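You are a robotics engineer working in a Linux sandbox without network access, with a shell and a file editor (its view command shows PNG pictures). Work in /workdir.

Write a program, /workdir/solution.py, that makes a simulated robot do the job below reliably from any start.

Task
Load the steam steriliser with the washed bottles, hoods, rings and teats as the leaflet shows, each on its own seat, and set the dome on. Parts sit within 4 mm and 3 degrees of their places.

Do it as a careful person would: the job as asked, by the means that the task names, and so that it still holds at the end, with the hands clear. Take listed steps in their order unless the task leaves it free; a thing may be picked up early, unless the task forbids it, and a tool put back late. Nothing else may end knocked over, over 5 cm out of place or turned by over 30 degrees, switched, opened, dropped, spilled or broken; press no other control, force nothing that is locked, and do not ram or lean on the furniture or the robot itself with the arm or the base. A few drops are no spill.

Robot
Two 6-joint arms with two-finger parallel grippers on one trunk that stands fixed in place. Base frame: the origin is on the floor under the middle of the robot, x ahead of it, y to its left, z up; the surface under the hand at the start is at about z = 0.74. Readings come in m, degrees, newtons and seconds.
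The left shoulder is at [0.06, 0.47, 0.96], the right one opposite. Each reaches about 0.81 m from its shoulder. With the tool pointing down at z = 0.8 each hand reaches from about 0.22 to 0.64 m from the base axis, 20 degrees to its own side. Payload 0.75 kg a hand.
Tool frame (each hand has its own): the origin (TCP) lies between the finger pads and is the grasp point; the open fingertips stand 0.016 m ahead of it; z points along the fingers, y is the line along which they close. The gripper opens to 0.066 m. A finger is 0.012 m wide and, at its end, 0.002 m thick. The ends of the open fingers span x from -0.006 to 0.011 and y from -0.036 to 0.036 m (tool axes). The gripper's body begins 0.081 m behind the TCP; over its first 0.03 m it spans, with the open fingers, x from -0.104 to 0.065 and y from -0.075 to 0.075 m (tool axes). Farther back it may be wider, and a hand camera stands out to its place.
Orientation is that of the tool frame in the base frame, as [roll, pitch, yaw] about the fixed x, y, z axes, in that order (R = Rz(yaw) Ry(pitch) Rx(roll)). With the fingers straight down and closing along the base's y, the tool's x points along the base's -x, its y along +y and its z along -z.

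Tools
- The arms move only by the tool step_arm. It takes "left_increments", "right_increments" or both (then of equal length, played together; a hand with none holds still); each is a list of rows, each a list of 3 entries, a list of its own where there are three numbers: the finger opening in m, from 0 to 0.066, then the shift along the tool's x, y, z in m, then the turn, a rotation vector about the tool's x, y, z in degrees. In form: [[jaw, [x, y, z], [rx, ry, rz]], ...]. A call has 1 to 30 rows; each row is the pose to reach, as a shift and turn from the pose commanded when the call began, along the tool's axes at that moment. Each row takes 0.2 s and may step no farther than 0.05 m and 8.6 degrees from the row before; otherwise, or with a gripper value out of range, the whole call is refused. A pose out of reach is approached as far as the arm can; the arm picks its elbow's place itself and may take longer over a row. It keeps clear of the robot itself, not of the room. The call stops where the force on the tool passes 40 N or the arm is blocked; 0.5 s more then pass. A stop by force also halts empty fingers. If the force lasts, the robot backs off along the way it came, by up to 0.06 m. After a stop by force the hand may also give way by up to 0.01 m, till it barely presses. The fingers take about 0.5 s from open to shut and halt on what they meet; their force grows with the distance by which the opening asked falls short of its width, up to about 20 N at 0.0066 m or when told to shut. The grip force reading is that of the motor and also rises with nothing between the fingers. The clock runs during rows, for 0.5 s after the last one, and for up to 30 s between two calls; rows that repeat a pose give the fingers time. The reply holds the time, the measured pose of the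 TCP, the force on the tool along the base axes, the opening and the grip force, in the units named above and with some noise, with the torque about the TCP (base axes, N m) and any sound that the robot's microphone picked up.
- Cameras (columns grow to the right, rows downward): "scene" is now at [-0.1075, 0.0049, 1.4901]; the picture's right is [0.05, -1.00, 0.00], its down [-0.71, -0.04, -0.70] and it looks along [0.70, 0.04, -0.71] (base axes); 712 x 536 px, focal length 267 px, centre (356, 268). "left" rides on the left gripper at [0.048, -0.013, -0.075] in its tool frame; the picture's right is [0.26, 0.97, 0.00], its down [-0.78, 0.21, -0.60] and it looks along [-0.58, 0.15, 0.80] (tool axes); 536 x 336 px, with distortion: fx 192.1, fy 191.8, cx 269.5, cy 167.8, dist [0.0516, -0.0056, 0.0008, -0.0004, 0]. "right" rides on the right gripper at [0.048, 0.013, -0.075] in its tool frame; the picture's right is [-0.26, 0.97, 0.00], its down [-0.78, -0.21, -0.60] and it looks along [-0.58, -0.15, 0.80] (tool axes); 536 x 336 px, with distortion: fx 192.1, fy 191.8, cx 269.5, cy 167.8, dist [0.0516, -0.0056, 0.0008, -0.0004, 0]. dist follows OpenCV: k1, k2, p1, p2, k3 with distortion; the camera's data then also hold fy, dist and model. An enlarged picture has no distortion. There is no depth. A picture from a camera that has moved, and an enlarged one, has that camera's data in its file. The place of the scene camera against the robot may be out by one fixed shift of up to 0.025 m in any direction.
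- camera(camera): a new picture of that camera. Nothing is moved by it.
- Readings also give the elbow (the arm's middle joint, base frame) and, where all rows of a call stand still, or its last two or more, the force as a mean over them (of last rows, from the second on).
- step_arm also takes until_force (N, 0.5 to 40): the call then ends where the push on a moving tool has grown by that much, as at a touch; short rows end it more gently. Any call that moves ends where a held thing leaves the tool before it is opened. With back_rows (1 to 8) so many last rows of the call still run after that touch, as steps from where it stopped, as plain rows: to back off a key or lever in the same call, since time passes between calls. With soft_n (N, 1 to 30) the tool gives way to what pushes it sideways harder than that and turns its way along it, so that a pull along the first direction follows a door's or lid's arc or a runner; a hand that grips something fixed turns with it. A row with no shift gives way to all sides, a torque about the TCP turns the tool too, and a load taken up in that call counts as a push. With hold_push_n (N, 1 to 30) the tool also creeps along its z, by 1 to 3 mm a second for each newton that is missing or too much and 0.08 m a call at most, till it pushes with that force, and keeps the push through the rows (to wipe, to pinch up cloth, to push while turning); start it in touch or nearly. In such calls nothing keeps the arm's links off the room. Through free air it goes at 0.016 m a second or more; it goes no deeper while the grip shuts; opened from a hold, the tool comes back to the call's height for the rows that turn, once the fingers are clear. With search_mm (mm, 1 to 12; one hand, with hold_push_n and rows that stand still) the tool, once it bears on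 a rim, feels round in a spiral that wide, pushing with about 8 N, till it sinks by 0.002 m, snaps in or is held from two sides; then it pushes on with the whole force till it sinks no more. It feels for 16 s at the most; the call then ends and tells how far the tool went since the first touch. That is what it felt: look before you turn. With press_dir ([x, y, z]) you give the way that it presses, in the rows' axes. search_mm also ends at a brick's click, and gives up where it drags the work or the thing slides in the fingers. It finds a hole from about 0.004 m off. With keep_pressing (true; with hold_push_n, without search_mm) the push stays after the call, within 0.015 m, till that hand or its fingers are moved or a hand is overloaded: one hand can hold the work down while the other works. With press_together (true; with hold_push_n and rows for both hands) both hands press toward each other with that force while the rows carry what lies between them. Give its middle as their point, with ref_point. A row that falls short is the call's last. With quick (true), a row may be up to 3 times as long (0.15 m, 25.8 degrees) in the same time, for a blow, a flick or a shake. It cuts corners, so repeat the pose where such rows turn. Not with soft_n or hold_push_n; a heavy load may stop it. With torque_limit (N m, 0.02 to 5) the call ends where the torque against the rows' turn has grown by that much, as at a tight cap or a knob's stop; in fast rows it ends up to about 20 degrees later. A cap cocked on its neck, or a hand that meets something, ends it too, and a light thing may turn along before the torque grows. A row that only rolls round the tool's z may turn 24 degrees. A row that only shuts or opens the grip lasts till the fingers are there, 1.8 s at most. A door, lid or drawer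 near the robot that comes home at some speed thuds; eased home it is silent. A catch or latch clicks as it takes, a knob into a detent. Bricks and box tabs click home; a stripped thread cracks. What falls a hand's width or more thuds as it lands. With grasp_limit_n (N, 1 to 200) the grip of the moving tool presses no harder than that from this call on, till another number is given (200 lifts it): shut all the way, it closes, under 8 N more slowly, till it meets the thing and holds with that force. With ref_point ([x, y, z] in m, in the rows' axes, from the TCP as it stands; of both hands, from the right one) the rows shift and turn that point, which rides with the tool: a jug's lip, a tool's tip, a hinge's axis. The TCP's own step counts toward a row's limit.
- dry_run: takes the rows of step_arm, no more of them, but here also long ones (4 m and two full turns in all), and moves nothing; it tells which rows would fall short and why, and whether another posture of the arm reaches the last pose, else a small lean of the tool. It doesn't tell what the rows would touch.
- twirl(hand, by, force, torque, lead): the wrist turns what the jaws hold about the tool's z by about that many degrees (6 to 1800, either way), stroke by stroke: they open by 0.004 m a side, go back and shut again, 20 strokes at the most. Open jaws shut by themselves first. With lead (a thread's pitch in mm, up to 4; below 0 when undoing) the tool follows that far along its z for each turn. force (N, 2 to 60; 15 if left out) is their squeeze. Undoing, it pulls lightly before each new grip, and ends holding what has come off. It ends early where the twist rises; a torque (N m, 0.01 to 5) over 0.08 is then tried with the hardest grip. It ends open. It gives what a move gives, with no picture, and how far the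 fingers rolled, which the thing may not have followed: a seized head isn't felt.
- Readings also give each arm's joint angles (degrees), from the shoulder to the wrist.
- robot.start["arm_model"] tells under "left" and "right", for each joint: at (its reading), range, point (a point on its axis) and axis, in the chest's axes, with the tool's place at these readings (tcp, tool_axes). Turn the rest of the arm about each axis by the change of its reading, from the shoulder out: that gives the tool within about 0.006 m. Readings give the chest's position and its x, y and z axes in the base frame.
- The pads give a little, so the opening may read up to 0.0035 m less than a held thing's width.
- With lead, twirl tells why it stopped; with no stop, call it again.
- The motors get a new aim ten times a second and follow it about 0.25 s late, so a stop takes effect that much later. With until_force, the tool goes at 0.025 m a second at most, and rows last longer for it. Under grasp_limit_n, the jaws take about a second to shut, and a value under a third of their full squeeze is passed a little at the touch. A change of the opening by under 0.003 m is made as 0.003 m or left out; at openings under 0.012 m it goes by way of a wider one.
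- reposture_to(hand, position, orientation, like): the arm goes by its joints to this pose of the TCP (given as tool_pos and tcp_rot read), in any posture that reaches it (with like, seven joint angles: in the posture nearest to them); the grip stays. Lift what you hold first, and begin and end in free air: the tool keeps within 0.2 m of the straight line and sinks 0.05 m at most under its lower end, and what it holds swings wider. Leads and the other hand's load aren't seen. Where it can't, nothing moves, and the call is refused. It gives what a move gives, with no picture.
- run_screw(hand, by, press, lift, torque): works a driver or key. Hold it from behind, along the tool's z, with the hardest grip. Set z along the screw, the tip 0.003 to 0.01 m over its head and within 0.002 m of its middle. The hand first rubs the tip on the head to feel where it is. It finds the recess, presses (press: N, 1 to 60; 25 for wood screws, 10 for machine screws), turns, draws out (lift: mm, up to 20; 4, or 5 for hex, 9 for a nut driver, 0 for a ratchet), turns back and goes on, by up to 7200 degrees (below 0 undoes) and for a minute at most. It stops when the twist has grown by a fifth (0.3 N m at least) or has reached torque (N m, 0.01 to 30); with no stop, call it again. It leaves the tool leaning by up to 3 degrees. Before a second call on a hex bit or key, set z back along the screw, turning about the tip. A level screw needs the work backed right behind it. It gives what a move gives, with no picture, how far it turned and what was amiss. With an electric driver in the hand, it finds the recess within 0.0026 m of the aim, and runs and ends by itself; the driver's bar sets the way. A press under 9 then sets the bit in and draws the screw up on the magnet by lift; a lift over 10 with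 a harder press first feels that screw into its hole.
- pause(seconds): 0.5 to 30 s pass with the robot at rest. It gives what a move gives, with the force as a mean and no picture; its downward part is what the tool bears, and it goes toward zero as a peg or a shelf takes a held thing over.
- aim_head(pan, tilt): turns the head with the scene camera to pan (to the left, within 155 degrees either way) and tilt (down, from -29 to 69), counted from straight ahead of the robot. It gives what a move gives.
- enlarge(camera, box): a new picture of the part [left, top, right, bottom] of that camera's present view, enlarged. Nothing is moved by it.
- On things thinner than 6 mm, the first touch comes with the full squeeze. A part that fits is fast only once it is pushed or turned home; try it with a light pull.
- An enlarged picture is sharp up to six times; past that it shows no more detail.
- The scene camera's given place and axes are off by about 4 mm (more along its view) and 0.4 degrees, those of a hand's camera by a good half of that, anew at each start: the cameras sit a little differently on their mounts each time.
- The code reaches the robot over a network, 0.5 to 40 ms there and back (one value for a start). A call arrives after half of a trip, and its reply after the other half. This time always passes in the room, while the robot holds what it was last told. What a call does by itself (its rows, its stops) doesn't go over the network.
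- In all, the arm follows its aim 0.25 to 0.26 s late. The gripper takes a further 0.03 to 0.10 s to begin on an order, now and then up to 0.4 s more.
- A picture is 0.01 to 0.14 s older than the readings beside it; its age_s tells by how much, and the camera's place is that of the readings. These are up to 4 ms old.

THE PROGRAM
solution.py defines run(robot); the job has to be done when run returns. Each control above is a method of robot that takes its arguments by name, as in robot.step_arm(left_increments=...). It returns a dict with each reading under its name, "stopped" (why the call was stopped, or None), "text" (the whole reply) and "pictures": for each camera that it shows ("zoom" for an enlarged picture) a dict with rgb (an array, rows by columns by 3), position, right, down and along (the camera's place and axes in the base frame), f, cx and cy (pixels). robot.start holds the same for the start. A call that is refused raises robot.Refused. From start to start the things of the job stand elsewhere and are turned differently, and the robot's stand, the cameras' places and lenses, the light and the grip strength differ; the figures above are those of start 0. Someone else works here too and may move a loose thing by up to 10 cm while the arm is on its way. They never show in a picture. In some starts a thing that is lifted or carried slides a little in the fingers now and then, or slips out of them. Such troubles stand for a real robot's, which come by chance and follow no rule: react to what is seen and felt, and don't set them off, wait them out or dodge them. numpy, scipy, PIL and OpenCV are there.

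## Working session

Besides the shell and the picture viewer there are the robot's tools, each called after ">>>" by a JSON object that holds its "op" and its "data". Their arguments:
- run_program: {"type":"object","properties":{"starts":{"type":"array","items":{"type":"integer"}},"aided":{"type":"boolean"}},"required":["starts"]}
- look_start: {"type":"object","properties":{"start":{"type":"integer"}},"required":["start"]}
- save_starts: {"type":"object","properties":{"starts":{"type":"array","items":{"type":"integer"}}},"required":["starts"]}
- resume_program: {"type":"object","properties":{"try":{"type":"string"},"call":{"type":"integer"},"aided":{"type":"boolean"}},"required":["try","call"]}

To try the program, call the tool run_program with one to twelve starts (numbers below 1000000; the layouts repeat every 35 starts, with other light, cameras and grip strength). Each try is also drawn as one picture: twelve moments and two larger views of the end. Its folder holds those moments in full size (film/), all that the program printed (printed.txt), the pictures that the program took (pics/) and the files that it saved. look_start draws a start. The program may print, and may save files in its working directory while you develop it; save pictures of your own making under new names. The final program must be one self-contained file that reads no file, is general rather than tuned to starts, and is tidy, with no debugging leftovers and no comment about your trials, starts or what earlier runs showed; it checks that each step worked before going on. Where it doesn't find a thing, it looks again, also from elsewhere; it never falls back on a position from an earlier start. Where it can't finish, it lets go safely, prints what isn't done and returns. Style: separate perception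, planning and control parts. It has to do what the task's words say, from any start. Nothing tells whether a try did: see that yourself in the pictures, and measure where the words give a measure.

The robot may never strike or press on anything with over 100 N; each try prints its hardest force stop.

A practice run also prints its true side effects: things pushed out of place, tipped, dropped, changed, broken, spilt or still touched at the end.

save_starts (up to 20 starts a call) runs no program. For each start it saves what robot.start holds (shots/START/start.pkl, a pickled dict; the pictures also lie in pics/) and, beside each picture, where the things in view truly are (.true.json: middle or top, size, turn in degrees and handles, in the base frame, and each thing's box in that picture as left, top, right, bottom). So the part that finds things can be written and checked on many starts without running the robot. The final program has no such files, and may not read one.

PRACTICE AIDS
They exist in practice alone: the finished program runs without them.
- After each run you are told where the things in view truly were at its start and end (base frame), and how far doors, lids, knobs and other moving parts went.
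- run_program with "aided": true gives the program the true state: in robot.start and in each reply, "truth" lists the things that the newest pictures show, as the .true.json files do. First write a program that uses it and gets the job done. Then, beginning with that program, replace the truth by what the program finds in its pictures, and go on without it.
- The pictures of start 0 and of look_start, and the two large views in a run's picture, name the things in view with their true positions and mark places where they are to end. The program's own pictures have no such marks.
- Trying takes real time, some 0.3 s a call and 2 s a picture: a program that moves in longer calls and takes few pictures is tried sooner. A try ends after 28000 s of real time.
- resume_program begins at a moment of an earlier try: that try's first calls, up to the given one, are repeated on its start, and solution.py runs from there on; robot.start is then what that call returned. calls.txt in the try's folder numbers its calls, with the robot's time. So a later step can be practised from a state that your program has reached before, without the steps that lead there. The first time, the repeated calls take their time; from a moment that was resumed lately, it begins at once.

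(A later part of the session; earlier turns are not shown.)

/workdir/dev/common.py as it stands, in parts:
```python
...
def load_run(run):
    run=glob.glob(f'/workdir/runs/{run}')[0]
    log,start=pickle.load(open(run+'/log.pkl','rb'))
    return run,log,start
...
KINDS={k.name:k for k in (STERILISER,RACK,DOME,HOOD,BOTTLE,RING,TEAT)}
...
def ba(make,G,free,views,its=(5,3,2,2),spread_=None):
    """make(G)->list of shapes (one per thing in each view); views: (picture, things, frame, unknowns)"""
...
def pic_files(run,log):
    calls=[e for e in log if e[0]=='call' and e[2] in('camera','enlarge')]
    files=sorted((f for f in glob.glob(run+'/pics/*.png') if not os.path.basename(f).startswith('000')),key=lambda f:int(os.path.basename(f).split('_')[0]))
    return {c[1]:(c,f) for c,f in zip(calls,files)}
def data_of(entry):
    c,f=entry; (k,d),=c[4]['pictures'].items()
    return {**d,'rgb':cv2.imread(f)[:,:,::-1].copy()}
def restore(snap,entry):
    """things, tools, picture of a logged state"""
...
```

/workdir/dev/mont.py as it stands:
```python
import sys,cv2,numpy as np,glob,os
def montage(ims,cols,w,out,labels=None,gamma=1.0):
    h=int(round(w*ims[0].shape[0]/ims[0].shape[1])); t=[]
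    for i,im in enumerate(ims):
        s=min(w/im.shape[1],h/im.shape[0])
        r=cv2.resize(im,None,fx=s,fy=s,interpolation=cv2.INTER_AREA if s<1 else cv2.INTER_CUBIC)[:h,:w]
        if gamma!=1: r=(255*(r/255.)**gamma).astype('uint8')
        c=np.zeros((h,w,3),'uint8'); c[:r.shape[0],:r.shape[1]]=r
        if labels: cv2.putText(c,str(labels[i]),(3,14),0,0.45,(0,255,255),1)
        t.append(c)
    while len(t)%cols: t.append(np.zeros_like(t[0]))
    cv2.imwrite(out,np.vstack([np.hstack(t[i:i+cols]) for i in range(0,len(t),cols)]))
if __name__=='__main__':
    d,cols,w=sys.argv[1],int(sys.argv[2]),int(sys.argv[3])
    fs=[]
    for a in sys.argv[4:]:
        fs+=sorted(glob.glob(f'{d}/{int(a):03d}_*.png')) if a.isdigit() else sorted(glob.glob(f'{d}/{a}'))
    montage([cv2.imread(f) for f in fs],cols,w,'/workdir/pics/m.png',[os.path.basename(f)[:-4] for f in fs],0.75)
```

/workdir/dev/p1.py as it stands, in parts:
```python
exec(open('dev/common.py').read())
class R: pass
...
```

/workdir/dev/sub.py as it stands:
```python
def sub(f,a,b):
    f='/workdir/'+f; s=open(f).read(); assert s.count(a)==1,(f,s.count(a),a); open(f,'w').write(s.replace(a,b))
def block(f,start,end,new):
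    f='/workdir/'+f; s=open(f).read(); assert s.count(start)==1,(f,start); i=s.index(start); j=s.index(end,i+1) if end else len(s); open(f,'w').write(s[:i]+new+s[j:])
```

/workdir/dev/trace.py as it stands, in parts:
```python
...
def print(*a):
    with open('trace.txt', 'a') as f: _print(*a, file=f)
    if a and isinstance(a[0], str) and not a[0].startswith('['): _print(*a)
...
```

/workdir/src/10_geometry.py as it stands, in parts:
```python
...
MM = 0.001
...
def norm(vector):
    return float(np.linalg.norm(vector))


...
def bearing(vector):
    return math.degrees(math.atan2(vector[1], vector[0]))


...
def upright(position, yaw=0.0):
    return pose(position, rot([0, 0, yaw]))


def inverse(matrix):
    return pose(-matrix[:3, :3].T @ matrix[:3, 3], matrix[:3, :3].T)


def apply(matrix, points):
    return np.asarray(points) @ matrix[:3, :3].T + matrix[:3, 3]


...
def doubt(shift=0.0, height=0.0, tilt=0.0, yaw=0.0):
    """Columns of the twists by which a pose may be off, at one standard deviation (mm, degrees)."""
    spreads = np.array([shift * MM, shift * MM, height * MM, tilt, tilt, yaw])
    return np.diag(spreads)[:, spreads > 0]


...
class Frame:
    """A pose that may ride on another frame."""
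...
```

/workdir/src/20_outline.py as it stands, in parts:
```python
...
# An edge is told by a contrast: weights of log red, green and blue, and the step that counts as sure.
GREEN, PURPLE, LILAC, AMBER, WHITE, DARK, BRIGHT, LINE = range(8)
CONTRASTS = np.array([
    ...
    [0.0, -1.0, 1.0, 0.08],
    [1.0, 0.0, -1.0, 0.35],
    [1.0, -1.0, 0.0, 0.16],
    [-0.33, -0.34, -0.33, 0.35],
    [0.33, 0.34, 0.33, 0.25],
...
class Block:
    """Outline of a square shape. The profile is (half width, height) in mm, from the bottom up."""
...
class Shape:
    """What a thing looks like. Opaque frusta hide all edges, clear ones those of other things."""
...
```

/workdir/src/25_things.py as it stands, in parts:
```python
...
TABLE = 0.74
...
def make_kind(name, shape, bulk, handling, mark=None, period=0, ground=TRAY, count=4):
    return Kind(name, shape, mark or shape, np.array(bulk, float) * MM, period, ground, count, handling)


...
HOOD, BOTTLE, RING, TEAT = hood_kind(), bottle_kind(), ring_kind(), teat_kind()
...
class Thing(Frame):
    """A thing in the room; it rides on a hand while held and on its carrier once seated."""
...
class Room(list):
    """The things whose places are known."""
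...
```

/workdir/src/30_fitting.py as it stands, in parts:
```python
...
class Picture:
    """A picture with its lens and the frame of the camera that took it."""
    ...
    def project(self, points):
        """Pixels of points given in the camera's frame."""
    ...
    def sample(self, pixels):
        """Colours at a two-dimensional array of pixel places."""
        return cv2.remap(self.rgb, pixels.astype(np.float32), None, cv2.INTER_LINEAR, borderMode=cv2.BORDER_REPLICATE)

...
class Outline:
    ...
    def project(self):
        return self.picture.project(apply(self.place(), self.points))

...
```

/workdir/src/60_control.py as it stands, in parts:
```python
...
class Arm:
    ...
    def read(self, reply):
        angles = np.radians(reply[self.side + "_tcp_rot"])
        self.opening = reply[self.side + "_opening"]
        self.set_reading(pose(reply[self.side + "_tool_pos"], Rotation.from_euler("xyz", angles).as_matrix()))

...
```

```bash
cd /workdir && sed -n '/PICK ring/,$p' runs/013_start8/trace.txt | cut -c1-165 | head -24; grep -h "REST\|SURVEY" runs/013_start0/trace.txt | cut -c1-330; sed -n '/PICK rack/,/REST/p' runs/013_start0/trace.txt | grep -v refit | cut -c1-150
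```

```text
[302 370s] PICK ring left tilt 0 yaws 10 -50 (0.387 0.567 0.744) -> (0.492 0.141 0.902)
[303 375s]   travel l True sigma 1.3 left (-0.7 1.0 -36.5 0.2 0.4 0.7)
[304 375s]   orient l True sup 0.73 n 224 chi 0.9 (0.8 0.6 -0.1 0.0 -0.1 0.0) sd (0.3 0.3 0.4 0.1 0.2 0.1)
[304 375s]   refit ring   True sup 0.89 n 88 chi 0.2 (0.1 0.1 -0.4 0.0 0.0 0.0) sd (0.5 0.2 0.9)
[305 377s]   travel l True sigma 1.0 left (-0.1 2.0 -26.9 -0.1 -0.1 0.1)
[306 377s]   orient l True sup 0.98 n 92 chi 0.7 (0.2 0.2 0.2 0.0 0.0 0.1) sd (0.2 0.2 0.3 0.2 0.2 0.1)
[308 379s]   bring 2 calls, z 52.8 left (-0.8 0.5 0.2 0.1 0.1 0.1) F [3.1, 1.0, -3.8] jaw 58.3
[312 385s]   bring 4 calls, z 25.6 left (-2.2 -1.7 -2.2 -0.1 0.5 -0.4) F [-1.5, 1.4, 18.0] jaw 58.5
[313 385s]   orient l True sup 0.94 n 49 chi 0.8 (-0.4 -0.3 0.2 0.0 -0.0 -0.0) sd (0.1 0.2 0.4 0.2 0.2 0.1)
[313 385s]   refit ring   True sup 0.89 n 88 chi 0.2 (-0.2 -0.1 0.3 0.0 0.0 0.0) sd (0.1 0.1 0.3)
[317 389s]   bring 4 calls, z 25.9 left (-2.0 -1.3 -2.1 -0.3 0.3 0.0) F [-1.7, 3.1, 20.6] jaw 58.7
[318 394s]   jaw 0 {'grasp_limit_n': 12} -> 0.0485 9.4
[320 396s]   orient l False sup 0.11 n 10 chi 0.4 (0.1 0.2 0.0 0.0 -0.0 0.0) sd (0.3 0.4 0.5 0.2 0.2 0.1)
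[320 396s]   refit ring held  False sup 0.94 n 76 chi 6.1 (-1.3 4.8 -0.0 0.2 -0.4 -0.5) sd (0.2 0.1 0.3 0.7 0.6 1.2)
[320 396s]   refit ring held  False sup 0.26 n 22 chi 2.3 (-5.2 -0.2 8.9 1.2 -7.2 -0.1) sd (0.6 0.5 1.2 1.1 3.2 1.2)
[320 396s] SETBACK the ring is not seen in the hand
Setback: the ring is not seen in the hand.
[320 396s] PUT ring grip error (2.5 -5.0 2.0 0.2 0.6 0.6)
[321 398s]   travel l True sigma 0.5 left (0.4 4.8 -7.3 0.6 -0.3 0.4)
[322 398s]   orient l False sup 0.20 n 15 chi 0.1 (0.0 0.0 0.0 -0.0 -0.0 0.0) sd (0.3 0.3 0.5 0.2 0.2 0.1)
[322 398s]   refit ring held  False sup 0.88 n 72 chi 6.0 (-1.2 4.8 0.4 0.8 -0.5 -0.5) sd (0.2 0.1 0.3 0.8 0.6 1.2)
[322 398s]   refit ring held  False sup 0.26 n 22 chi 2.3 (-4.8 -0.3 9.0 1.3 -8.5 -0.1) sd (0.7 0.5 1.2 1.2 3.2 1.2)
[322 398s] SETBACK the ring is not seen in the hand
Setback: the ring is not seen in the hand.
[8 10s] SURVEY 19 
[32 50s] REST hood True level 0.84 askew 0.81 n 31 (0.9 0.3 0.2 0.0) askew (0.6 0.5 0.8 0.0)
[68 98s] REST hood True level 0.86 askew 0.89 n 44 (1.4 0.1 0.1 0.0) askew (1.0 1.2 2.7 0.0)
[88 125s] REST hood True level 0.86 askew 0.83 n 42 (0.9 0.3 0.2 0.0) askew (0.4 0.2 1.2 0.0)
[112 156s] REST hood True level 0.88 askew 0.93 n 42 (0.9 0.2 0.2 0.0) askew (1.1 0.1 1.3 0.0)
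[121 165s] SURVEY 19 ste 762/836 0.0|dom 284/297 0.0|rac 508/647 0.0|rin 88/98 0.0|rin 87/97 0.0|rin 89/97 0.0|rin 91/97 0.0|tea 80/98 0.1|tea 80/96 0.1|tea 86/98 0.0|tea 85/98 0.1|bot 88/110 0.1|bot 93/107 0.0|bot 85/108 0.1|bot 88/108 0.0|hoo* 34/44 0.3|hoo* 39/50 0.2|hoo* 30/38 1.1|hoo* 36/44 0.0
[147 200s] REST bottle True level 0.88 askew 0.89 n 87 (0.7 0.0 0.1 0.0) askew (0.7 0.3 0.2 0.0)
[173 234s] REST bottle True level 0.85 askew 0.87 n 86 (0.3 0.1 0.3 0.0) askew (0.2 0.0 0.4 0.0)
[201 271s] REST bottle True level 0.83 askew 0.85 n 88 (0.9 0.1 0.3 0.0) askew (0.7 0.2 0.4 0.0)
[227 303s] REST bottle True level 0.81 askew 0.72 n 82 (1.4 0.1 0.2 0.0) askew (0.2 1.1 1.4 0.0)
[235 311s] SURVEY 19 ste 406/469 0.0|dom 280/297 0.0|rac 507/647 0.0|rin 91/98 0.1|rin 88/97 0.1|rin 86/97 0.1|rin 91/97 0.1|tea 81/98 0.1|tea 80/96 0.1|tea 85/98 0.0|tea 85/98 0.1|bot* 78/107 0.2|bot* 62/81 0.3|bot* 86/108 0.4|bot* 67/84 0.4|hoo* 16/20 0.2|hoo* 39/50 0.2|hoo* 27/33 1.1|hoo* 8/12 0.2
[284 364s] REST rack True level 0.62 askew 0.62 n 437 (0.4 0.2 0.1 0.1) askew (0.4 0.3 0.1 0.1)
[293 374s] SURVEY 19 ste 230/240 0.1|dom 284/297 0.0|rac* 520/644 0.4|rin 91/98 0.1|rin 88/97 0.1|rin 86/97 0.1|rin 92/97 0.0|tea 82/98 0.1|tea 81/96 0.1|tea 86/98 0.0|tea 86/98 0.1|bot* 70/88 0.2|bot* 0/0 0.0|bot* 74/93 0.4|bot* 0/0 0.0|hoo* 17/20 0.4|hoo* 39/50 0.2|hoo* 0/0 0.0|hoo* 8/12 0.2
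[313 402s] REST ring True level 0.97 askew 0.96 n 100 (1.1 0.2 0.1 0.0) askew (1.2 0.2 0.2 0.0)
[344 442s] REST ring True level 0.77 askew 0.82 n 98 (0.2 0.0 0.1 0.0) askew (0.4 0.2 1.1 0.0)
[372 475s] REST ring True level 0.87 askew 0.86 n 99 (0.4 0.0 0.0 0.0) askew (0.3 0.0 0.1 0.0)
[394 502s] REST ring True level 0.89 askew 0.89 n 97 (1.1 0.1 0.0 0.0) askew (1.1 0.1 0.1 0.0)
[402 510s] SURVEY 19 ste 230/240 0.1|dom 280/297 0.0|rac* 344/458 0.4|rin* 76/88 0.4|rin* 86/99 0.4|rin* 85/99 0.1|rin* 81/97 0.1|tea 79/98 0.1|tea 82/96 0.1|tea 84/98 0.1|tea 85/98 0.1|bot* 69/88 0.2|bot* 0/0 0.0|bot* 73/93 0.3|bot* 0/0 0.0|hoo* 17/20 0.3|hoo* 39/50 0.2|hoo* 0/0 0.0|hoo* 8/12 0.3
[431 546s] REST teat True level 0.75 askew 0.74 n 98 (0.9 0.2 0.1 0.0) askew (1.1 0.2 0.8 0.0)
[452 573s] REST teat True level 0.74 askew 0.76 n 95 (0.2 0.2 0.1 0.0) askew (0.7 0.4 1.4 0.0)
[480 608s] REST teat True level 0.78 askew 0.78 n 97 (2.2 0.5 0.1 0.0) askew (2.0 0.6 0.6 0.0)
[517 648s] REST teat True level 0.75 askew 0.75 n 95 (0.7 0.4 0.1 0.0) askew (0.7 0.8 0.4 0.0)
[525 656s] SURVEY 19 ste 229/240 0.1|dom 283/297 0.0|rac* 139/258 0.1|rin* 74/87 1.6|rin* 76/90 1.2|rin* 81/93 1.4|rin* 83/97 1.2|tea* 71/93 0.9|tea* 71/88 1.3|tea* 79/98 0.7|tea* 81/99 0.2|bot* 71/88 0.2|bot* 0/0 0.0|bot* 74/93 0.4|bot* 0/0 0.0|hoo* 17/20 0.3|hoo* 39/50 0.2|hoo* 0/0 0.0|hoo* 8/12 0.3
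[583 720s] REST dome True level 0.71 askew 0.63 n 139 (0.5 0.0 0.0 0.0) askew (0.7 1.1 0.4 0.0)
[592 729s] SURVEY 19 ste 168/240 0.1|dom* 135/174 0.1|rac* 117/237 0.1|rin* 32/45 1.6|rin* 76/90 1.3|rin* 81/93 1.3|rin* 79/97 1.1|tea* 70/93 0.9|tea* 65/88 1.4|tea* 74/98 0.7|tea* 76/99 0.1|bot* 70/88 0.1|bot* 0/0 0.0|bot* 71/93 0.5|bot* 0/0 0.0|hoo* 4/20 0.2|hoo* 16/50 0.3|hoo* 0/0 0.0|hoo* 2/10 0.4
[239 321s] PICK rack right tilt 50 yaws 90 90 (0.398 -0.178 0.740) -> (0.478 0.056 0.898)
[240 326s]   travel r True sigma 7.7 left (4.6 -9.6 -30.7 -0.2 -0.5 -1.2)
[241 326s]   orient r True sup 0.72 n 493 chi 0.5 (1.1 0.4 -1.6 -0.1 0.0 -0.1) sd (0.4 0.2 0.4 0.1 0.1 0.1)
[242 329s]   travel r True sigma 5.3 left (0.0 -3.0 -99.7 -0.0 -0.0 -0.2)
[243 329s]   orient r True sup 0.69 n 430 chi 0.5 (0.7 -0.8 -0.4 -0.2 0.1 -0.0) sd (0.6 0.6 0.5 0.1 0.1 0.1)
[244 330s]   bring 1 calls, z 141.7 left (-0.3 0.6 0.4 0.3 0.2 -0.0) F [5.7, 1.2, -3.1] jaw 35.9
[246 334s]   bring 2 calls, z 42.4 left (-0.8 0.5 0.1 -0.3 0.4 0.1) F [1.7, 0.8, 2.1] jaw 35.9
[247 334s]   orient r True sup 0.73 n 197 chi 0.7 (0.7 1.0 0.6 0.1 -0.1 -0.0) sd (1.1 1.2 0.6 0.2 0.2 0.2)
[248 336s]   jaw 0 {'grasp_limit_n': 200} -> 0.0237 19.9
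[250 338s]   orient r True sup 0.77 n 196 chi 0.5 (0.3 0.2 -0.1 -0.0 0.0 -0.0) sd (1.0 0.9 0.5 0.2 0.2 0.2)
[251 338s]   scene says prior sup 0.84 (-0.9 -0.5 -0.2 0.0 0.0 -0.1)
[251 338s]   scene says free sup 0.84 (-0.6 -0.6 -0.5 -0.1 -0.0 -0.0)
[251 338s] PUT rack grip error (0.5 0.1 -0.1 -0.3 0.4 0.1)
[252 343s]   travel r True sigma 1.4 left (-3.4 4.7 -38.2 0.4 -0.2 0.0)
[253 343s]   orient r False sup 0.00 n 0 chi 0.0 (0.0 0.0 0.0 0.0 0.0 0.0) sd (1.4 1.4 1.4 0.3 0.3 0.3)
[254 343s]   scene says prior sup 0.82 (0.2 0.1 -0.4 -0.0 0.0 -0.0)
[254 343s]   scene says free sup 0.82 (0.5 0.1 -0.6 -0.0 -0.0 0.0)
[255 344s]   bring 1 calls, z 196.3 left (-0.9 -0.4 -1.1 -0.1 0.1 -0.1) F [9.4, 7.8, -0.3] jaw 23.7
[259 348s]   bring 4 calls, z 192.2 left (-1.2 -0.3 0.7 0.1 0.2 0.3) F [1.5, 2.0, -4.6] jaw 23.7
[260 348s]   orient r False sup 0.00 n 0 chi 0.0 (0.0 0.0 0.0 0.0 0.0 0.0) sd (1.4 1.4 1.4 0.3 0.3 0.3)
[261 348s]   scene says prior sup 0.82 (0.1 0.0 0.1 0.0 -0.0 -0.0)
[261 348s]   scene says free sup 0.82 (0.2 0.1 -0.0 0.1 0.0 -0.0)
[265 352s]   bring 4 calls, z 192.2 left (2.1 0.1 3.5 0.4 -0.3 -0.1) F [8.1, 7.8, -1.5] jaw 23.7
[266 352s]   orient r False sup 0.00 n 0 chi 0.0 (0.0 0.0 0.0 0.0 0.0 0.0) sd (1.4 1.4 1.4 0.3 0.3 0.3)
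[267 352s]   scene says prior sup 0.82 (0.3 -0.0 -0.4 0.1 -0.0 0.0)
[267 352s]   scene says free sup 0.82 (0.5 0.0 -0.7 0.1 -0.0 0.1)
[270 355s]   bring 3 calls, z 192.2 left (-0.2 -0.2 -0.6 -0.2 0.0 0.1) F [-5.9, -4.7, -1.4] jaw 23.7
[271 355s]   orient r False sup 0.00 n 0 chi 0.0 (0.0 0.0 0.0 0.0 0.0 0.0) sd (1.4 1.4 1.4 0.3 0.3 0.3)
[272 355s]   scene says prior sup 0.83 (0.2 0.2 -0.2 -0.0 0.0 0.0)
[272 355s]   scene says free sup 0.83 (0.3 0.2 -0.3 -0.0 -0.0 0.0)
[276 360s]   bring 4 calls, z 170.2 left (0.3 0.6 -0.2 0.0 -0.0 -0.0) F [-7.9, -6.7, -1.4] jaw 23.7
[277 360s]   orient r False sup 0.00 n 0 chi 0.0 (0.0 0.0 0.0 0.0 0.0 0.0) sd (1.4 1.4 1.4 0.3 0.3 0.3)
[278 360s]   scene says prior sup 0.80 (0.1 0.0 -0.1 -0.0 -0.0 0.1)
[278 360s]   scene says free sup 0.81 (0.2 0.1 -0.2 0.0 -0.0 0.1)
[280 363s]   bring 2 calls, z 160.2 left (-0.3 -0.0 0.3 0.0 -0.4 -0.0) F [-7.7, -6.7, -0.9] jaw 23.7
[281 363s]   orient r False sup 0.00 n 0 chi 0.0 (0.0 0.0 0.0 0.0 0.0 0.0) sd (1.4 1.4 1.4 0.3 0.3 0.3)
[282 363s]   scene says prior sup 0.81 (0.3 0.0 0.1 0.0 -0.0 0.0)
[282 363s]   scene says free sup 0.81 (0.5 0.1 -0.1 0.1 -0.0 0.0)
[283 364s]   jaw 0.0358 {} -> 0.0355 0.0
[284 364s]   orient r False sup 0.00 n 0 chi 0.0 (0.0 0.0 0.0 0.0 0.0 0.0) sd (1.4 1.4 1.4 0.3 0.3 0.3)
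[284 364s] REST rack True level 0.62 askew 0.62 n 437 (0.4 0.2 0.1 0.1) askew (0.4 0.3 0.1 0.1)
```

View /workdir/runs/013_start0/film.png

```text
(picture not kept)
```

```bash
cd /workdir && python3 - <<'E'
import cv2,numpy as np,json,glob
ims=[cv2.imread(f'runs/013_start8/v{n}.jpg') for n in (304,313,320)]
s=cv2.imread('runs/013_start8/s010.jpg'); print(s.shape)
ims.append(cv2.resize(s[150:654,200:1004],(804,504)))
cv2.imwrite('pics/m.png',np.vstack([np.hstack(ims[:2]),np.hstack(ims[2:])]))
for n in range(20):
    for f in glob.glob(f'shots/{n}/pics/000_*.true.json'):
        for t in json.load(open(f))['things']:
            if 'tray' in t['name']: print(n,f[-15:],t)
    tr=json.load(open(f'shots/{n}/pics/000_scene.true.json'))['things']
    yaws=[round(t['yaw'])%180 for t in tr if 'purple' in t['name'] or 'amber' in t['name']]; m=np.median(yaws)
    print(n,m,[(t['name'],t['centre'],t['yaw'],t['tilt']) for t in tr if ('purple' in t['name'] or 'amber' in t['name']) and abs(round(t['yaw'])%180-m)>1],[(t['name'][:10],t['centre'][:2],t['yaw']) for t in tr if 'rack' in t['name'] or 'ster' in t['name']])
E
```

```text
(1072, 2848, 3)
0 94.0 [] [('steam ster', [0.476, 0.05], -90.0), ('upper rack', [0.396, -0.185], -90.0)]
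1 90.0 [] [('steam ster', [0.426, 0.1], -90.0), ('upper rack', [0.346, -0.135], -90.0)]
2 90.0 [] [('steam ster', [0.376, 0.05], -90.0), ('upper rack', [0.296, -0.185], -90.0)]
3 90.0 [] [('steam ster', [0.376, 0.1], -90.0), ('upper rack', [0.286, -0.151], -89.0)]
4 92.0 [] [('steam ster', [0.476, 0.05], -90.0), ('upper rack', [0.396, -0.185], -90.0)]
5 90.0 [] [('steam ster', [0.476, 0.1], -90.0), ('upper rack', [0.39, -0.14], -89.0)]
6 90.0 [] [('steam ster', [0.476, 0.1], -90.0), ('upper rack', [0.386, -0.123], -90.0)]
7 90.0 [] [('steam ster', [0.376, 0.1], -90.0), ('upper rack', [0.287, -0.138], -85.0)]
8 89.0 [('purple washed ring', [0.382, 0.576, 0.754], -126.0, 0)] [('steam ster', [0.426, 0.15], -90.0), ('upper rack', [0.346, -0.085], -90.0)]
9 93.0 [] [('steam ster', [0.476, 0.1], -90.0), ('upper rack', [0.385, -0.124], -88.0)]
10 90.0 [('purple washed hood', [0.405, 0.481, 0.767], 161.0, 0)] [('steam ster', [0.376, 0.05], -90.0), ('upper rack', [0.296, -0.185], -90.0)]
11 90.0 [] [('steam ster', [0.476, 0.05], -90.0), ('upper rack', [0.389, -0.183], -91.0)]
12 91.0 [] [('steam ster', [0.376, 0.05], -90.0), ('upper rack', [0.296, -0.185], -90.0)]
13 90.0 [] [('steam ster', [0.476, 0.1], -90.0), ('upper rack', [0.396, -0.135], -90.0)]
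14 90.0 [] [('steam ster', [0.476, 0.1], -90.0), ('upper rack', [0.393, -0.124], -89.0)]
15 90.0 [] [('steam ster', [0.426, 0.1], -90.0), ('upper rack', [0.342, -0.143], -91.0)]
16 90.0 [('purple washed ring', [0.393, 0.488, 0.754], 8.0, 0)] [('steam ster', [0.426, 0.05], -90.0), ('upper rack', [0.342, -0.196], -88.0)]
17 93.0 [] [('steam ster', [0.376, 0.05], -90.0), ('upper rack', [0.296, -0.185], -90.0)]
18 90.0 [] [('steam ster', [0.376, 0.1], -90.0), ('upper rack', [0.296, -0.147], -90.0)]
19 88.0 [('purple washed hood', [0.461, 0.569, 0.767], 12.0, 0)] [('steam ster', [0.426, 0.15], -90.0), ('upper rack', [0.336, -0.077], -89.0)]
```

View /workdir/pics/m.png

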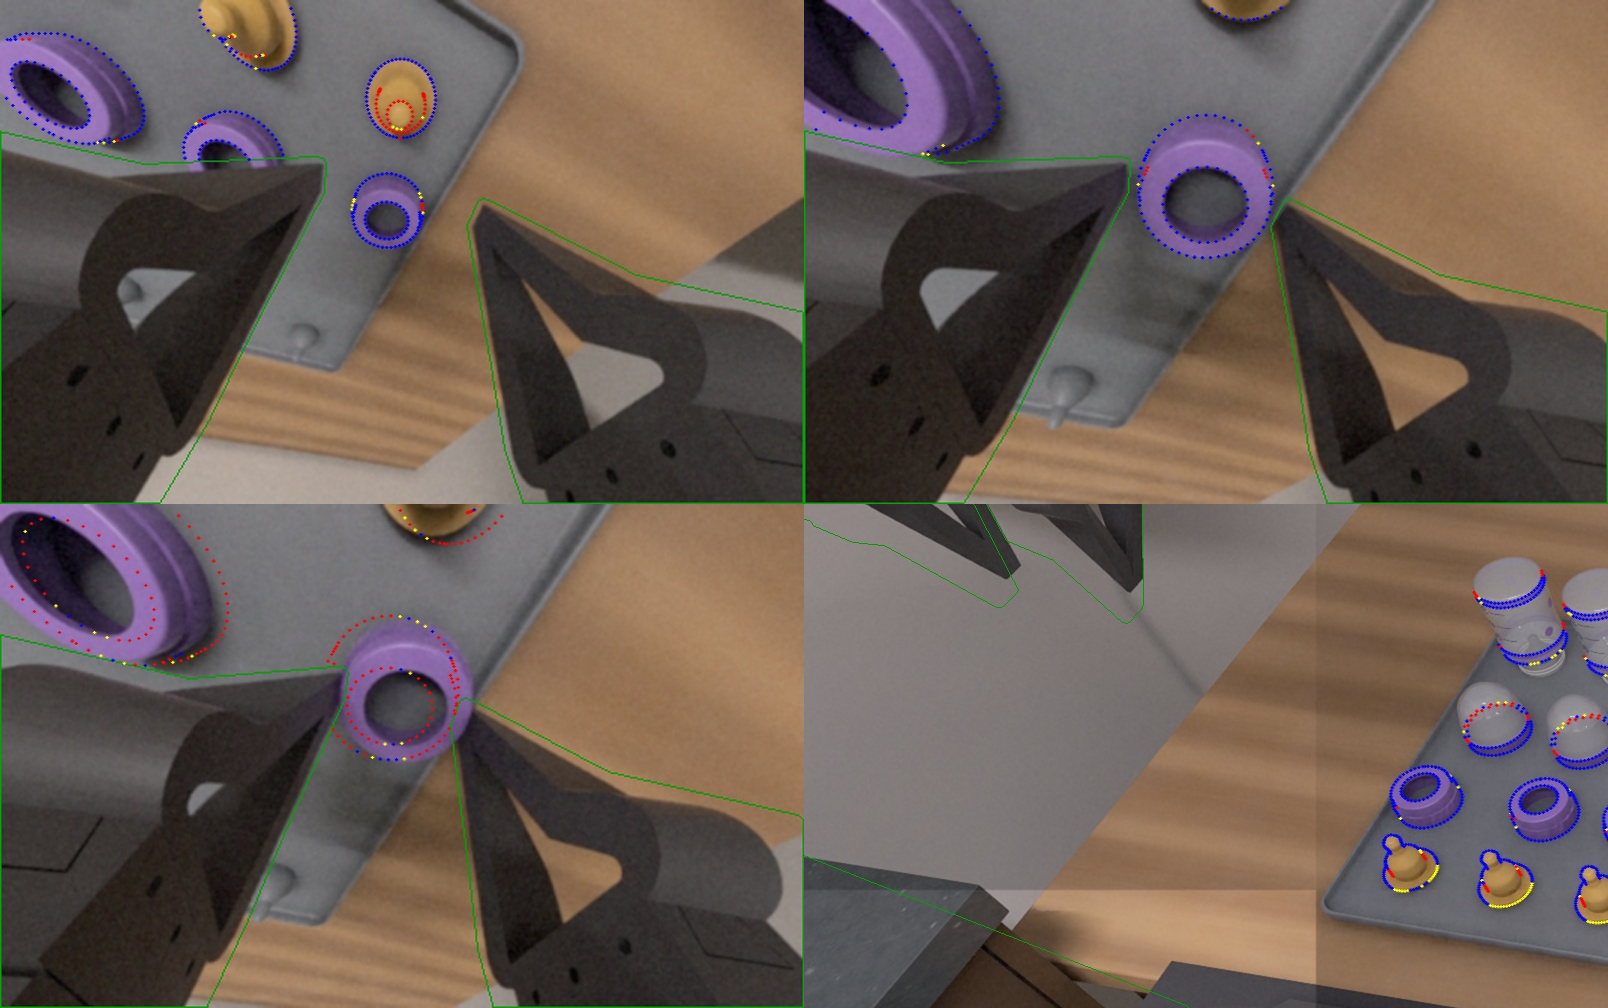

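```bash
cd /workdir && cat > solution.py <<'E'
def run(robot):
    b=[t for t in robot.start['truth'] if 'amber' in t['name']]
    x0=min(t['box'][0] for t in b); y1=max(t['box'][3] for t in b)
    r=robot.enlarge(camera='scene',box=[x0-15,y1-15,x0+25,y1+15])
    print([t for t in r['truth'] if 'tray' in t['name']])
E
python3 - <<'E'
import cv2,sys
sys.path.insert(0,'/workdir/dev')
from mont import montage
ims=[cv2.imread(f'/workdir/shots/{n}/pics/000_scene.png')[190:400,130:560] for n in range(20)]
montage(ims,4,400,'/workdir/pics/m.png',list(range(20)),0.8)
E
```

```text
(no output)
```

>>> {"op": "run_program", "data": {"starts": [8], "aided": true}}

```text
start 8: the program crashed; ended at 0 s after 0 calls; force stops 0; side effects: none; picture: runs/014_start8/film.png
truly, at the start (base frame, m): steam steriliser middle [0.426, 0.15, 0.832], turned -90.0 degrees; purple washed hood middle [0.461, 0.556, 0.767], turned -91.0 degrees; purple washed ring middle [0.382, 0.576, 0.754], turned -126.0 degrees; purple washed bottle middle [0.542, 0.481, 0.79], turned 89.0 degrees; amber teat middle [0.319, 0.557, 0.765], turned -91.0 degrees; purple washed hood middle [0.46, 0.482, 0.767], turned -91.0 degrees; purple washed ring middle [0.386, 0.483, 0.754], turned -91.0 degrees; amber teat middle [0.318, 0.483, 0.765], turned -91.0 degrees; purple washed bottle middle [0.543, 0.555, 0.79], turned 89.0 degrees; purple washed bottle middle [0.541, 0.407, 0.79], turned 89.0 degrees; purple washed hood middle [0.459, 0.408, 0.767], turned -91.0 degrees; purple washed ring middle [0.385, 0.409, 0.754], turned -91.0 degrees; upper rack middle [0.346, -0.085, 0.762], turned -90.0 degrees; amber teat middle [0.317, 0.409, 0.765], turned -91.0 degrees; purple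 washed bottle middle [0.541, 0.333, 0.79], turned 89.0 degrees; purple washed hood middle [0.459, 0.334, 0.767], turned -91.0 degrees
truly, at the end (base frame, m): steam steriliser middle [0.426, 0.15, 0.832], turned -90.0 degrees; purple washed hood middle [0.461, 0.556, 0.767], turned -91.0 degrees; purple washed ring middle [0.382, 0.576, 0.754], turned -126.0 degrees; purple washed bottle middle [0.542, 0.481, 0.79], turned 89.0 degrees; amber teat middle [0.319, 0.557, 0.765], turned -91.0 degrees; purple washed hood middle [0.46, 0.482, 0.767], turned -91.0 degrees; purple washed ring middle [0.386, 0.483, 0.754], turned -91.0 degrees; amber teat middle [0.318, 0.483, 0.765], turned -91.0 degrees; purple washed bottle middle [0.543, 0.555, 0.79], turned 89.0 degrees; purple washed bottle middle [0.541, 0.407, 0.79], turned 89.0 degrees; purple washed hood middle [0.459, 0.408, 0.767], turned -91.0 degrees; purple washed ring middle [0.385, 0.409, 0.754], turned -91.0 degrees; upper rack middle [0.346, -0.085, 0.762], turned -90.0 degrees; amber teat middle [0.317, 0.409, 0.765], turned -91.0 degrees; purple washed bottle middle [0.541, 0.333, 0.79], turned 89.0 degrees; purple washed hood middle [0.459, 0.334, 0.767], turned -91.0 degrees
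Traceback (most recent call last):
  File "solution.py", line 3, in run
    x0=min(t['box'][0] for t in b); y1=max(t['box'][3] for t in b)
  File "solution.py", line 3, in <genexpr>
    x0=min(t['box'][0] for t in b); y1=max(t['box'][3] for t in b)
           ~^^^^^^^
KeyError: 'box'
```

View /workdir/pics/m.png

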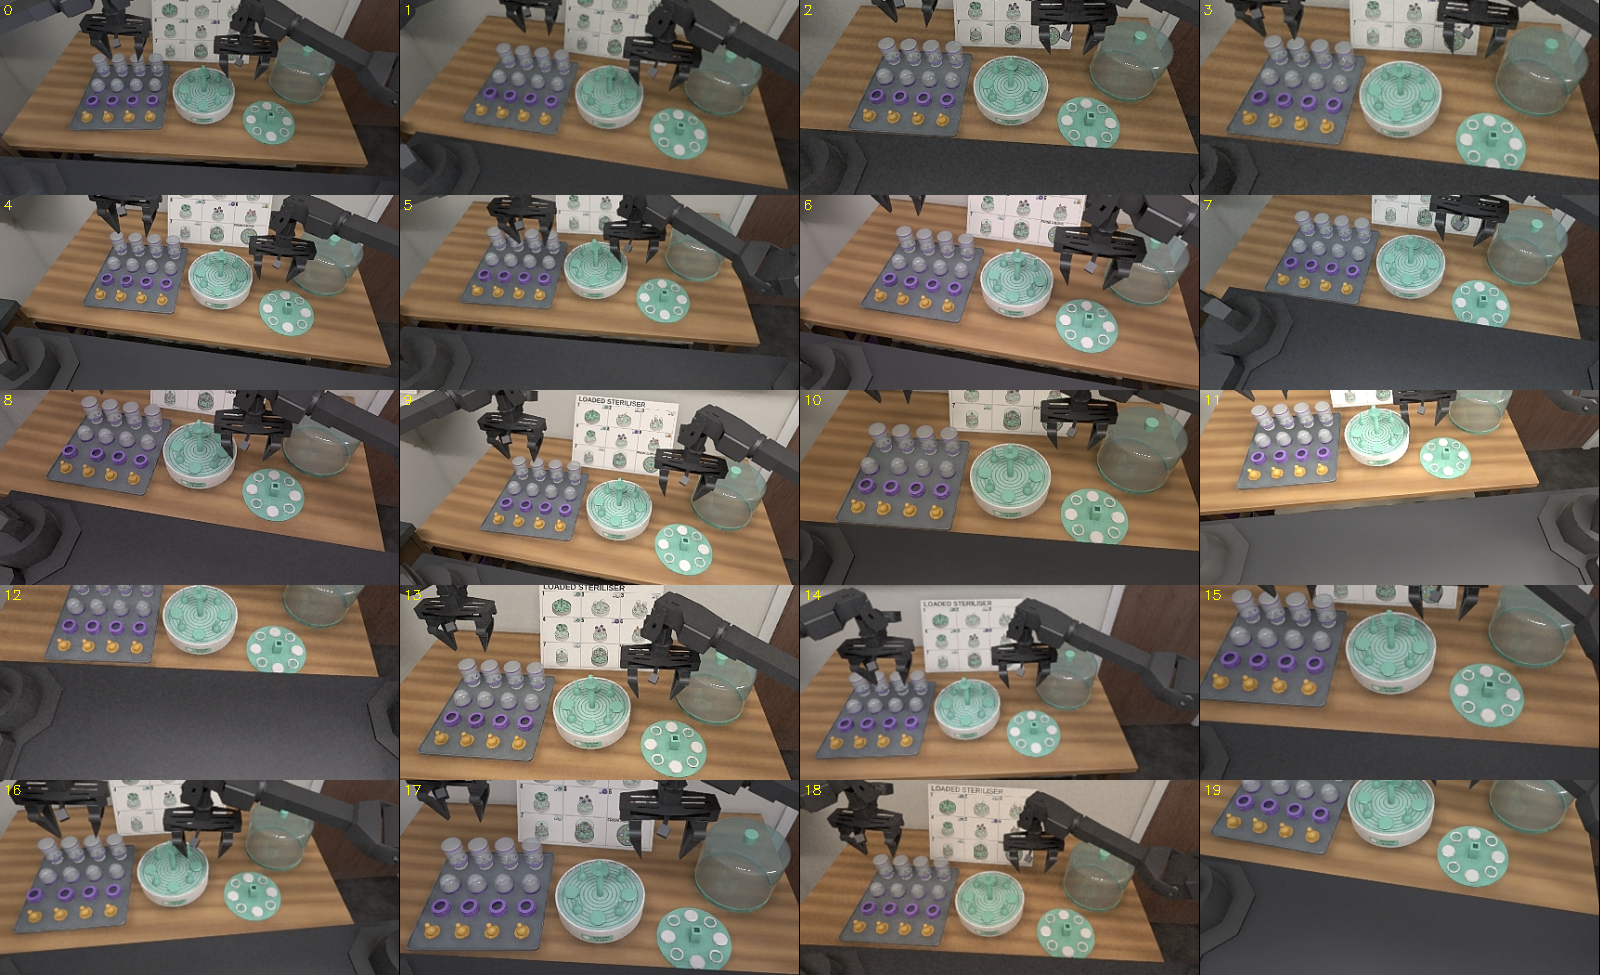

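```bash
cd /workdir && cat >> dev/common.py <<'E'
def scene_of(run,log,n,snap):
    P=pic_files(run,log); es=[]
    while n in P and P[n][0][2]=='enlarge': es.insert(0,P[n]); n-=1
    ds=[data_of(e) for e in es]
    cols=sum(d['cy']==ds[0]['cy'] for d in ds)
    d={**ds[0],'rgb':np.vstack([np.hstack([d['rgb'] for d in ds[i:i+cols]]) for i in range(0,len(ds),cols)])}
    return Picture(d,Frame(snap['scene'].copy()))
def things_of(snap): return Room(Thing(KINDS[n],p.copy()) for n,p,_ in snap['things'])
E
cat > dev/q2.py <<'E'
exec(open('dev/common.py').read())
run,log,start=load_run('013_start0')
e=[e for e in log if e[0]=='state' and e[2]=='survey']
th=things_of(e[0][3]); b=np.array([t.position for t in th if t.kind is BOTTLE]); te=np.array([t.position for t in th if t.kind is TEAT])
c=(b.mean(0)+te.mean(0))/2; yaw=bearing(b.mean(0)-te.mean(0)); print(c,yaw,norm(b.mean(0)-te.mean(0)))
p=scene_of(run,log,e[-1][1],e[-1][3])
g=np.arange(-180,180,0.4)
out=[]
for z in (0.744,):
    pts=np.stack(np.meshgrid(-g,-g,indexing='ij'),-1)*MM; pts=np.concatenate([pts,np.full(pts.shape[:2]+(1,),z-c[2])],-1)
    im=p.sample(p.project(apply(inverse(p.camera.place)@upright(c,yaw),pts)))[:,:,::-1]
    im=(255*(im/255)**.7).astype('uint8').copy()
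    for v in range(-150,151,50):
        i=int((-v+180)/0.4); cv2.line(im,(i,0),(i,12),(0,255,255),1); cv2.line(im,(0,i),(12,i),(0,255,255),1); cv2.putText(im,str(v),(14,i+4),0,.4,(0,255,255))
    out.append(im)
P=pic_files(run,log)
r=[x for x in log if x[0]=='state' and x[2]=='refit' and x[1] in P and 455<x[1]<500 and P[x[1]][0][2]=='camera']
ims=[cv2.resize(cv2.imread(P[x[1]][1]),(718,450)) for x in (r[0],r[1])]
cv2.imwrite('pics/m.png',np.hstack([out[0],np.vstack(ims)]))
E
python3 dev/q2.py
```

```text
[0.4927 0.3607 0.744 ] 3.8280947286488636 0.22429332911123717
```

View /workdir/pics/m.png

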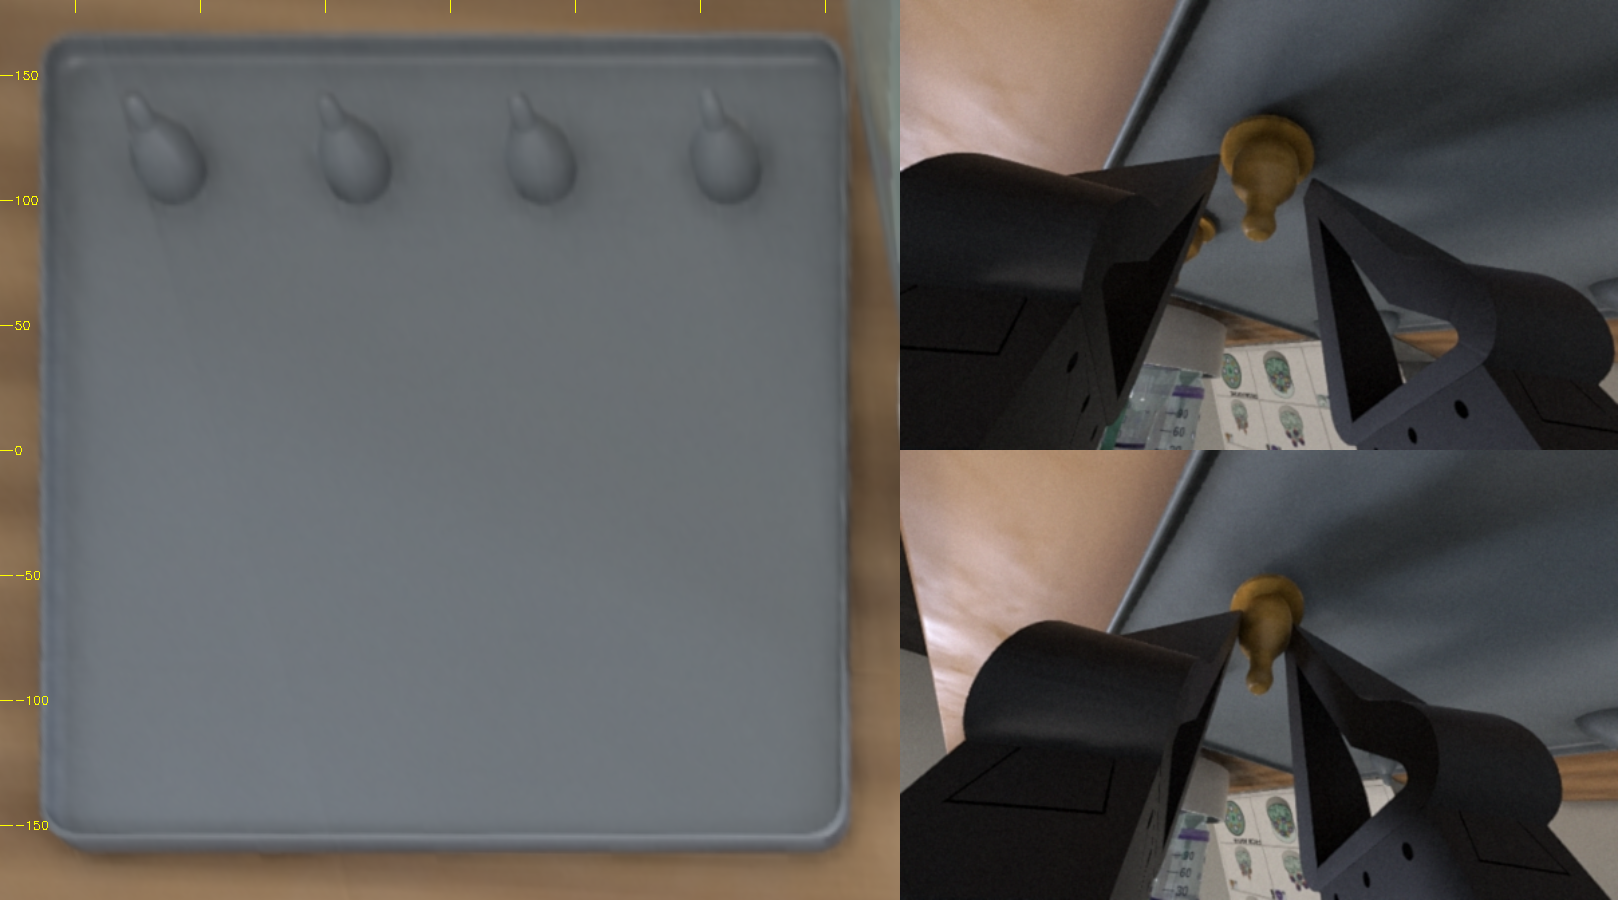

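```bash
cd /workdir && python3 - <<'E'
exec(open('/workdir/dev/sub.py').read())
sub('src/20_outline.py','GREEN, PURPLE, LILAC, AMBER, WHITE, DARK, BRIGHT, LINE = range(8)','GREEN, PURPLE, LILAC, AMBER, SLATE, WHITE, DARK, BRIGHT, LINE = range(9)')
sub('src/20_outline.py','''    [1.0, 0.0, -1.0, 0.35],
''','''    [1.0, 0.0, -1.0, 0.35],
    [-1.0, 0.0, 1.0, 0.30],
''')
E
cat > dev/q3.py <<'E'
exec(open('dev/common.py').read())
def mk(G): return {'tray':Shape([Block([(G['w0'],0),(G['w1'],G['h'])],SLATE,6)])}
G=dict(w0=158.,w1=159.,h=11.)
K=make_kind('tray',mk(G)['tray'],[(0,0,0,1,1)],None)
for r in ('013_start0','013_start8'):
    run,log,start=load_run(r); P=pic_files(run,log)
    e=[e for e in log if e[0]=='state' and e[2]=='survey']
    th=things_of(e[0][3]); b=np.array([t.position for t in th if t.kind is BOTTLE]); te=np.array([t.position for t in th if t.kind is TEAT])
    c=(b.mean(0)+te.mean(0))/2; yaw=bearing(b.mean(0)-te.mean(0)); place=upright([*c[:2],TABLE],yaw)
    views=[]
    for x in e[:4]:
        t=Thing(K,place); views.append((scene_of(run,log,x[1],x[3]),[t,*things_of(x[3])],[t],t,doubt(.3)))
    for x in [x for x in log if x[0]=='state' and x[2]=='orient' and x[1] in P and x[1]<300][::3]:
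        things,tools,pic=restore(x[3],P[x[1]]); t=Thing(K,place); views.append((pic,[t,*things],[t],t,doubt(.3,.3)))
    ba(mk,G,list(G),views,its=(6,4,3,2,2))
E
python3 dev/q3.py; sed -n '/^.452 573s. REST/,/^.517 /p' runs/013_start0/trace.txt | cut -c1-150 | sed -n '14,34p'
```

```text
rms,support [0.3201 0.8135]
w0=158.02(0.08), w1=159.66(0.15), h=10.19(0.17)
rms,support [0.3751 0.836 ]
w0=158.80(0.09), w1=159.48(0.19), h=10.88(0.21)
[462 589s]   jaw 0 {'grasp_limit_n': 8} -> 0.0204 6.8
[464 590s]   orient l True sup 0.59 n 55 chi 0.2 (-0.0 0.1 0.1 0.0 0.0 -0.0) sd (0.7 0.8 0.6 0.1 0.2 0.2)
[464 590s]   refit teat held  True sup 0.70 n 44 chi 1.0 (1.0 -0.7 -0.4 -0.4 -0.2 0.0) sd (0.3 0.2 0.7 0.8 1.7 1.1)
[464 590s] PUT teat grip error (-1.3 -0.1 1.4 0.5 -0.6 -0.4)
[465 596s]   travel l True sigma 1.1 left (-5.4 -3.7 -29.4 -0.6 0.8 -0.9)
[466 596s]   orient l True sup 0.64 n 321 chi 0.7 (0.1 -0.2 0.0 -0.1 -0.1 -0.1) sd (0.1 0.1 0.2 0.1 0.1 0.1)
[466 596s]   refit teat held  True sup 0.75 n 49 chi 0.3 (0.1 -0.1 -0.3 -0.0 0.3 -0.0) sd (0.3 0.2 0.7 0.9 1.8 1.1)
[467 598s]   bring 1 calls, z 193.3 left (-0.6 -1.0 0.7 -0.1 0.0 -0.4) F [5.8, -6.5, -0.3] jaw 19.6
[469 601s]   bring 2 calls, z 170.2 left (0.1 -0.2 -0.1 -0.0 0.1 0.2) F [-5.1, 8.2, -1.2] jaw 19.6
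[470 601s]   orient l True sup 0.64 n 268 chi 0.4 (0.1 0.0 -0.1 0.0 -0.0 0.0) sd (0.1 0.1 0.1 0.1 0.1 0.1)
[470 601s]   refit teat held  True sup 0.79 n 50 chi 0.5 (0.1 -0.4 -0.2 0.0 0.5 0.0) sd (0.3 0.2 0.6 0.7 1.6 1.1)
[474 605s]   bring 4 calls, z 165.2 left (-0.8 -1.1 0.8 -0.0 -0.1 0.0) F [2.2, -1.8, 2.5] jaw 19.6
[475 605s]   orient l True sup 0.65 n 259 chi 1.0 (-0.2 -0.2 -0.2 -0.0 0.0 0.0) sd (0.1 0.1 0.1 0.1 0.1 0.1)
[475 605s]   refit teat held  True sup 0.77 n 48 chi 1.1 (1.1 -0.7 -0.7 0.2 0.0 0.1) sd (0.4 0.2 0.7 0.8 1.6 1.1)
[477 607s]   bring 2 calls, z 165.2 left (0.3 0.2 -0.7 0.0 0.1 0.1) F [0.0, -0.1, -4.1] jaw 19.6
[478 607s]   orient l True sup 0.47 n 196 chi 1.7 (-0.2 0.3 0.1 0.0 -0.0 0.1) sd (0.1 0.1 0.1 0.1 0.1 0.1)
[478 607s]   refit teat held  True sup 0.90 n 56 chi 1.3 (1.2 -0.1 -0.6 0.8 -0.7 0.0) sd (0.3 0.2 0.6 0.7 1.5 1.1)
[479 608s]   jaw 0.0364 {} -> 0.0366 0.1
[480 608s]   orient l True sup 0.53 n 254 chi 1.0 (-0.0 0.1 0.1 -0.0 0.0 0.0) sd (0.1 0.1 0.1 0.1 0.1 0.1)
[480 608s] REST teat True level 0.78 askew 0.78 n 97 (2.2 0.5 0.1 0.0) askew (2.0 0.6 0.6 0.0)
[481 610s]   travel l True sigma 0.5 left (-0.5 0.6 -17.0 -0.0 0.0 -0.0)
```

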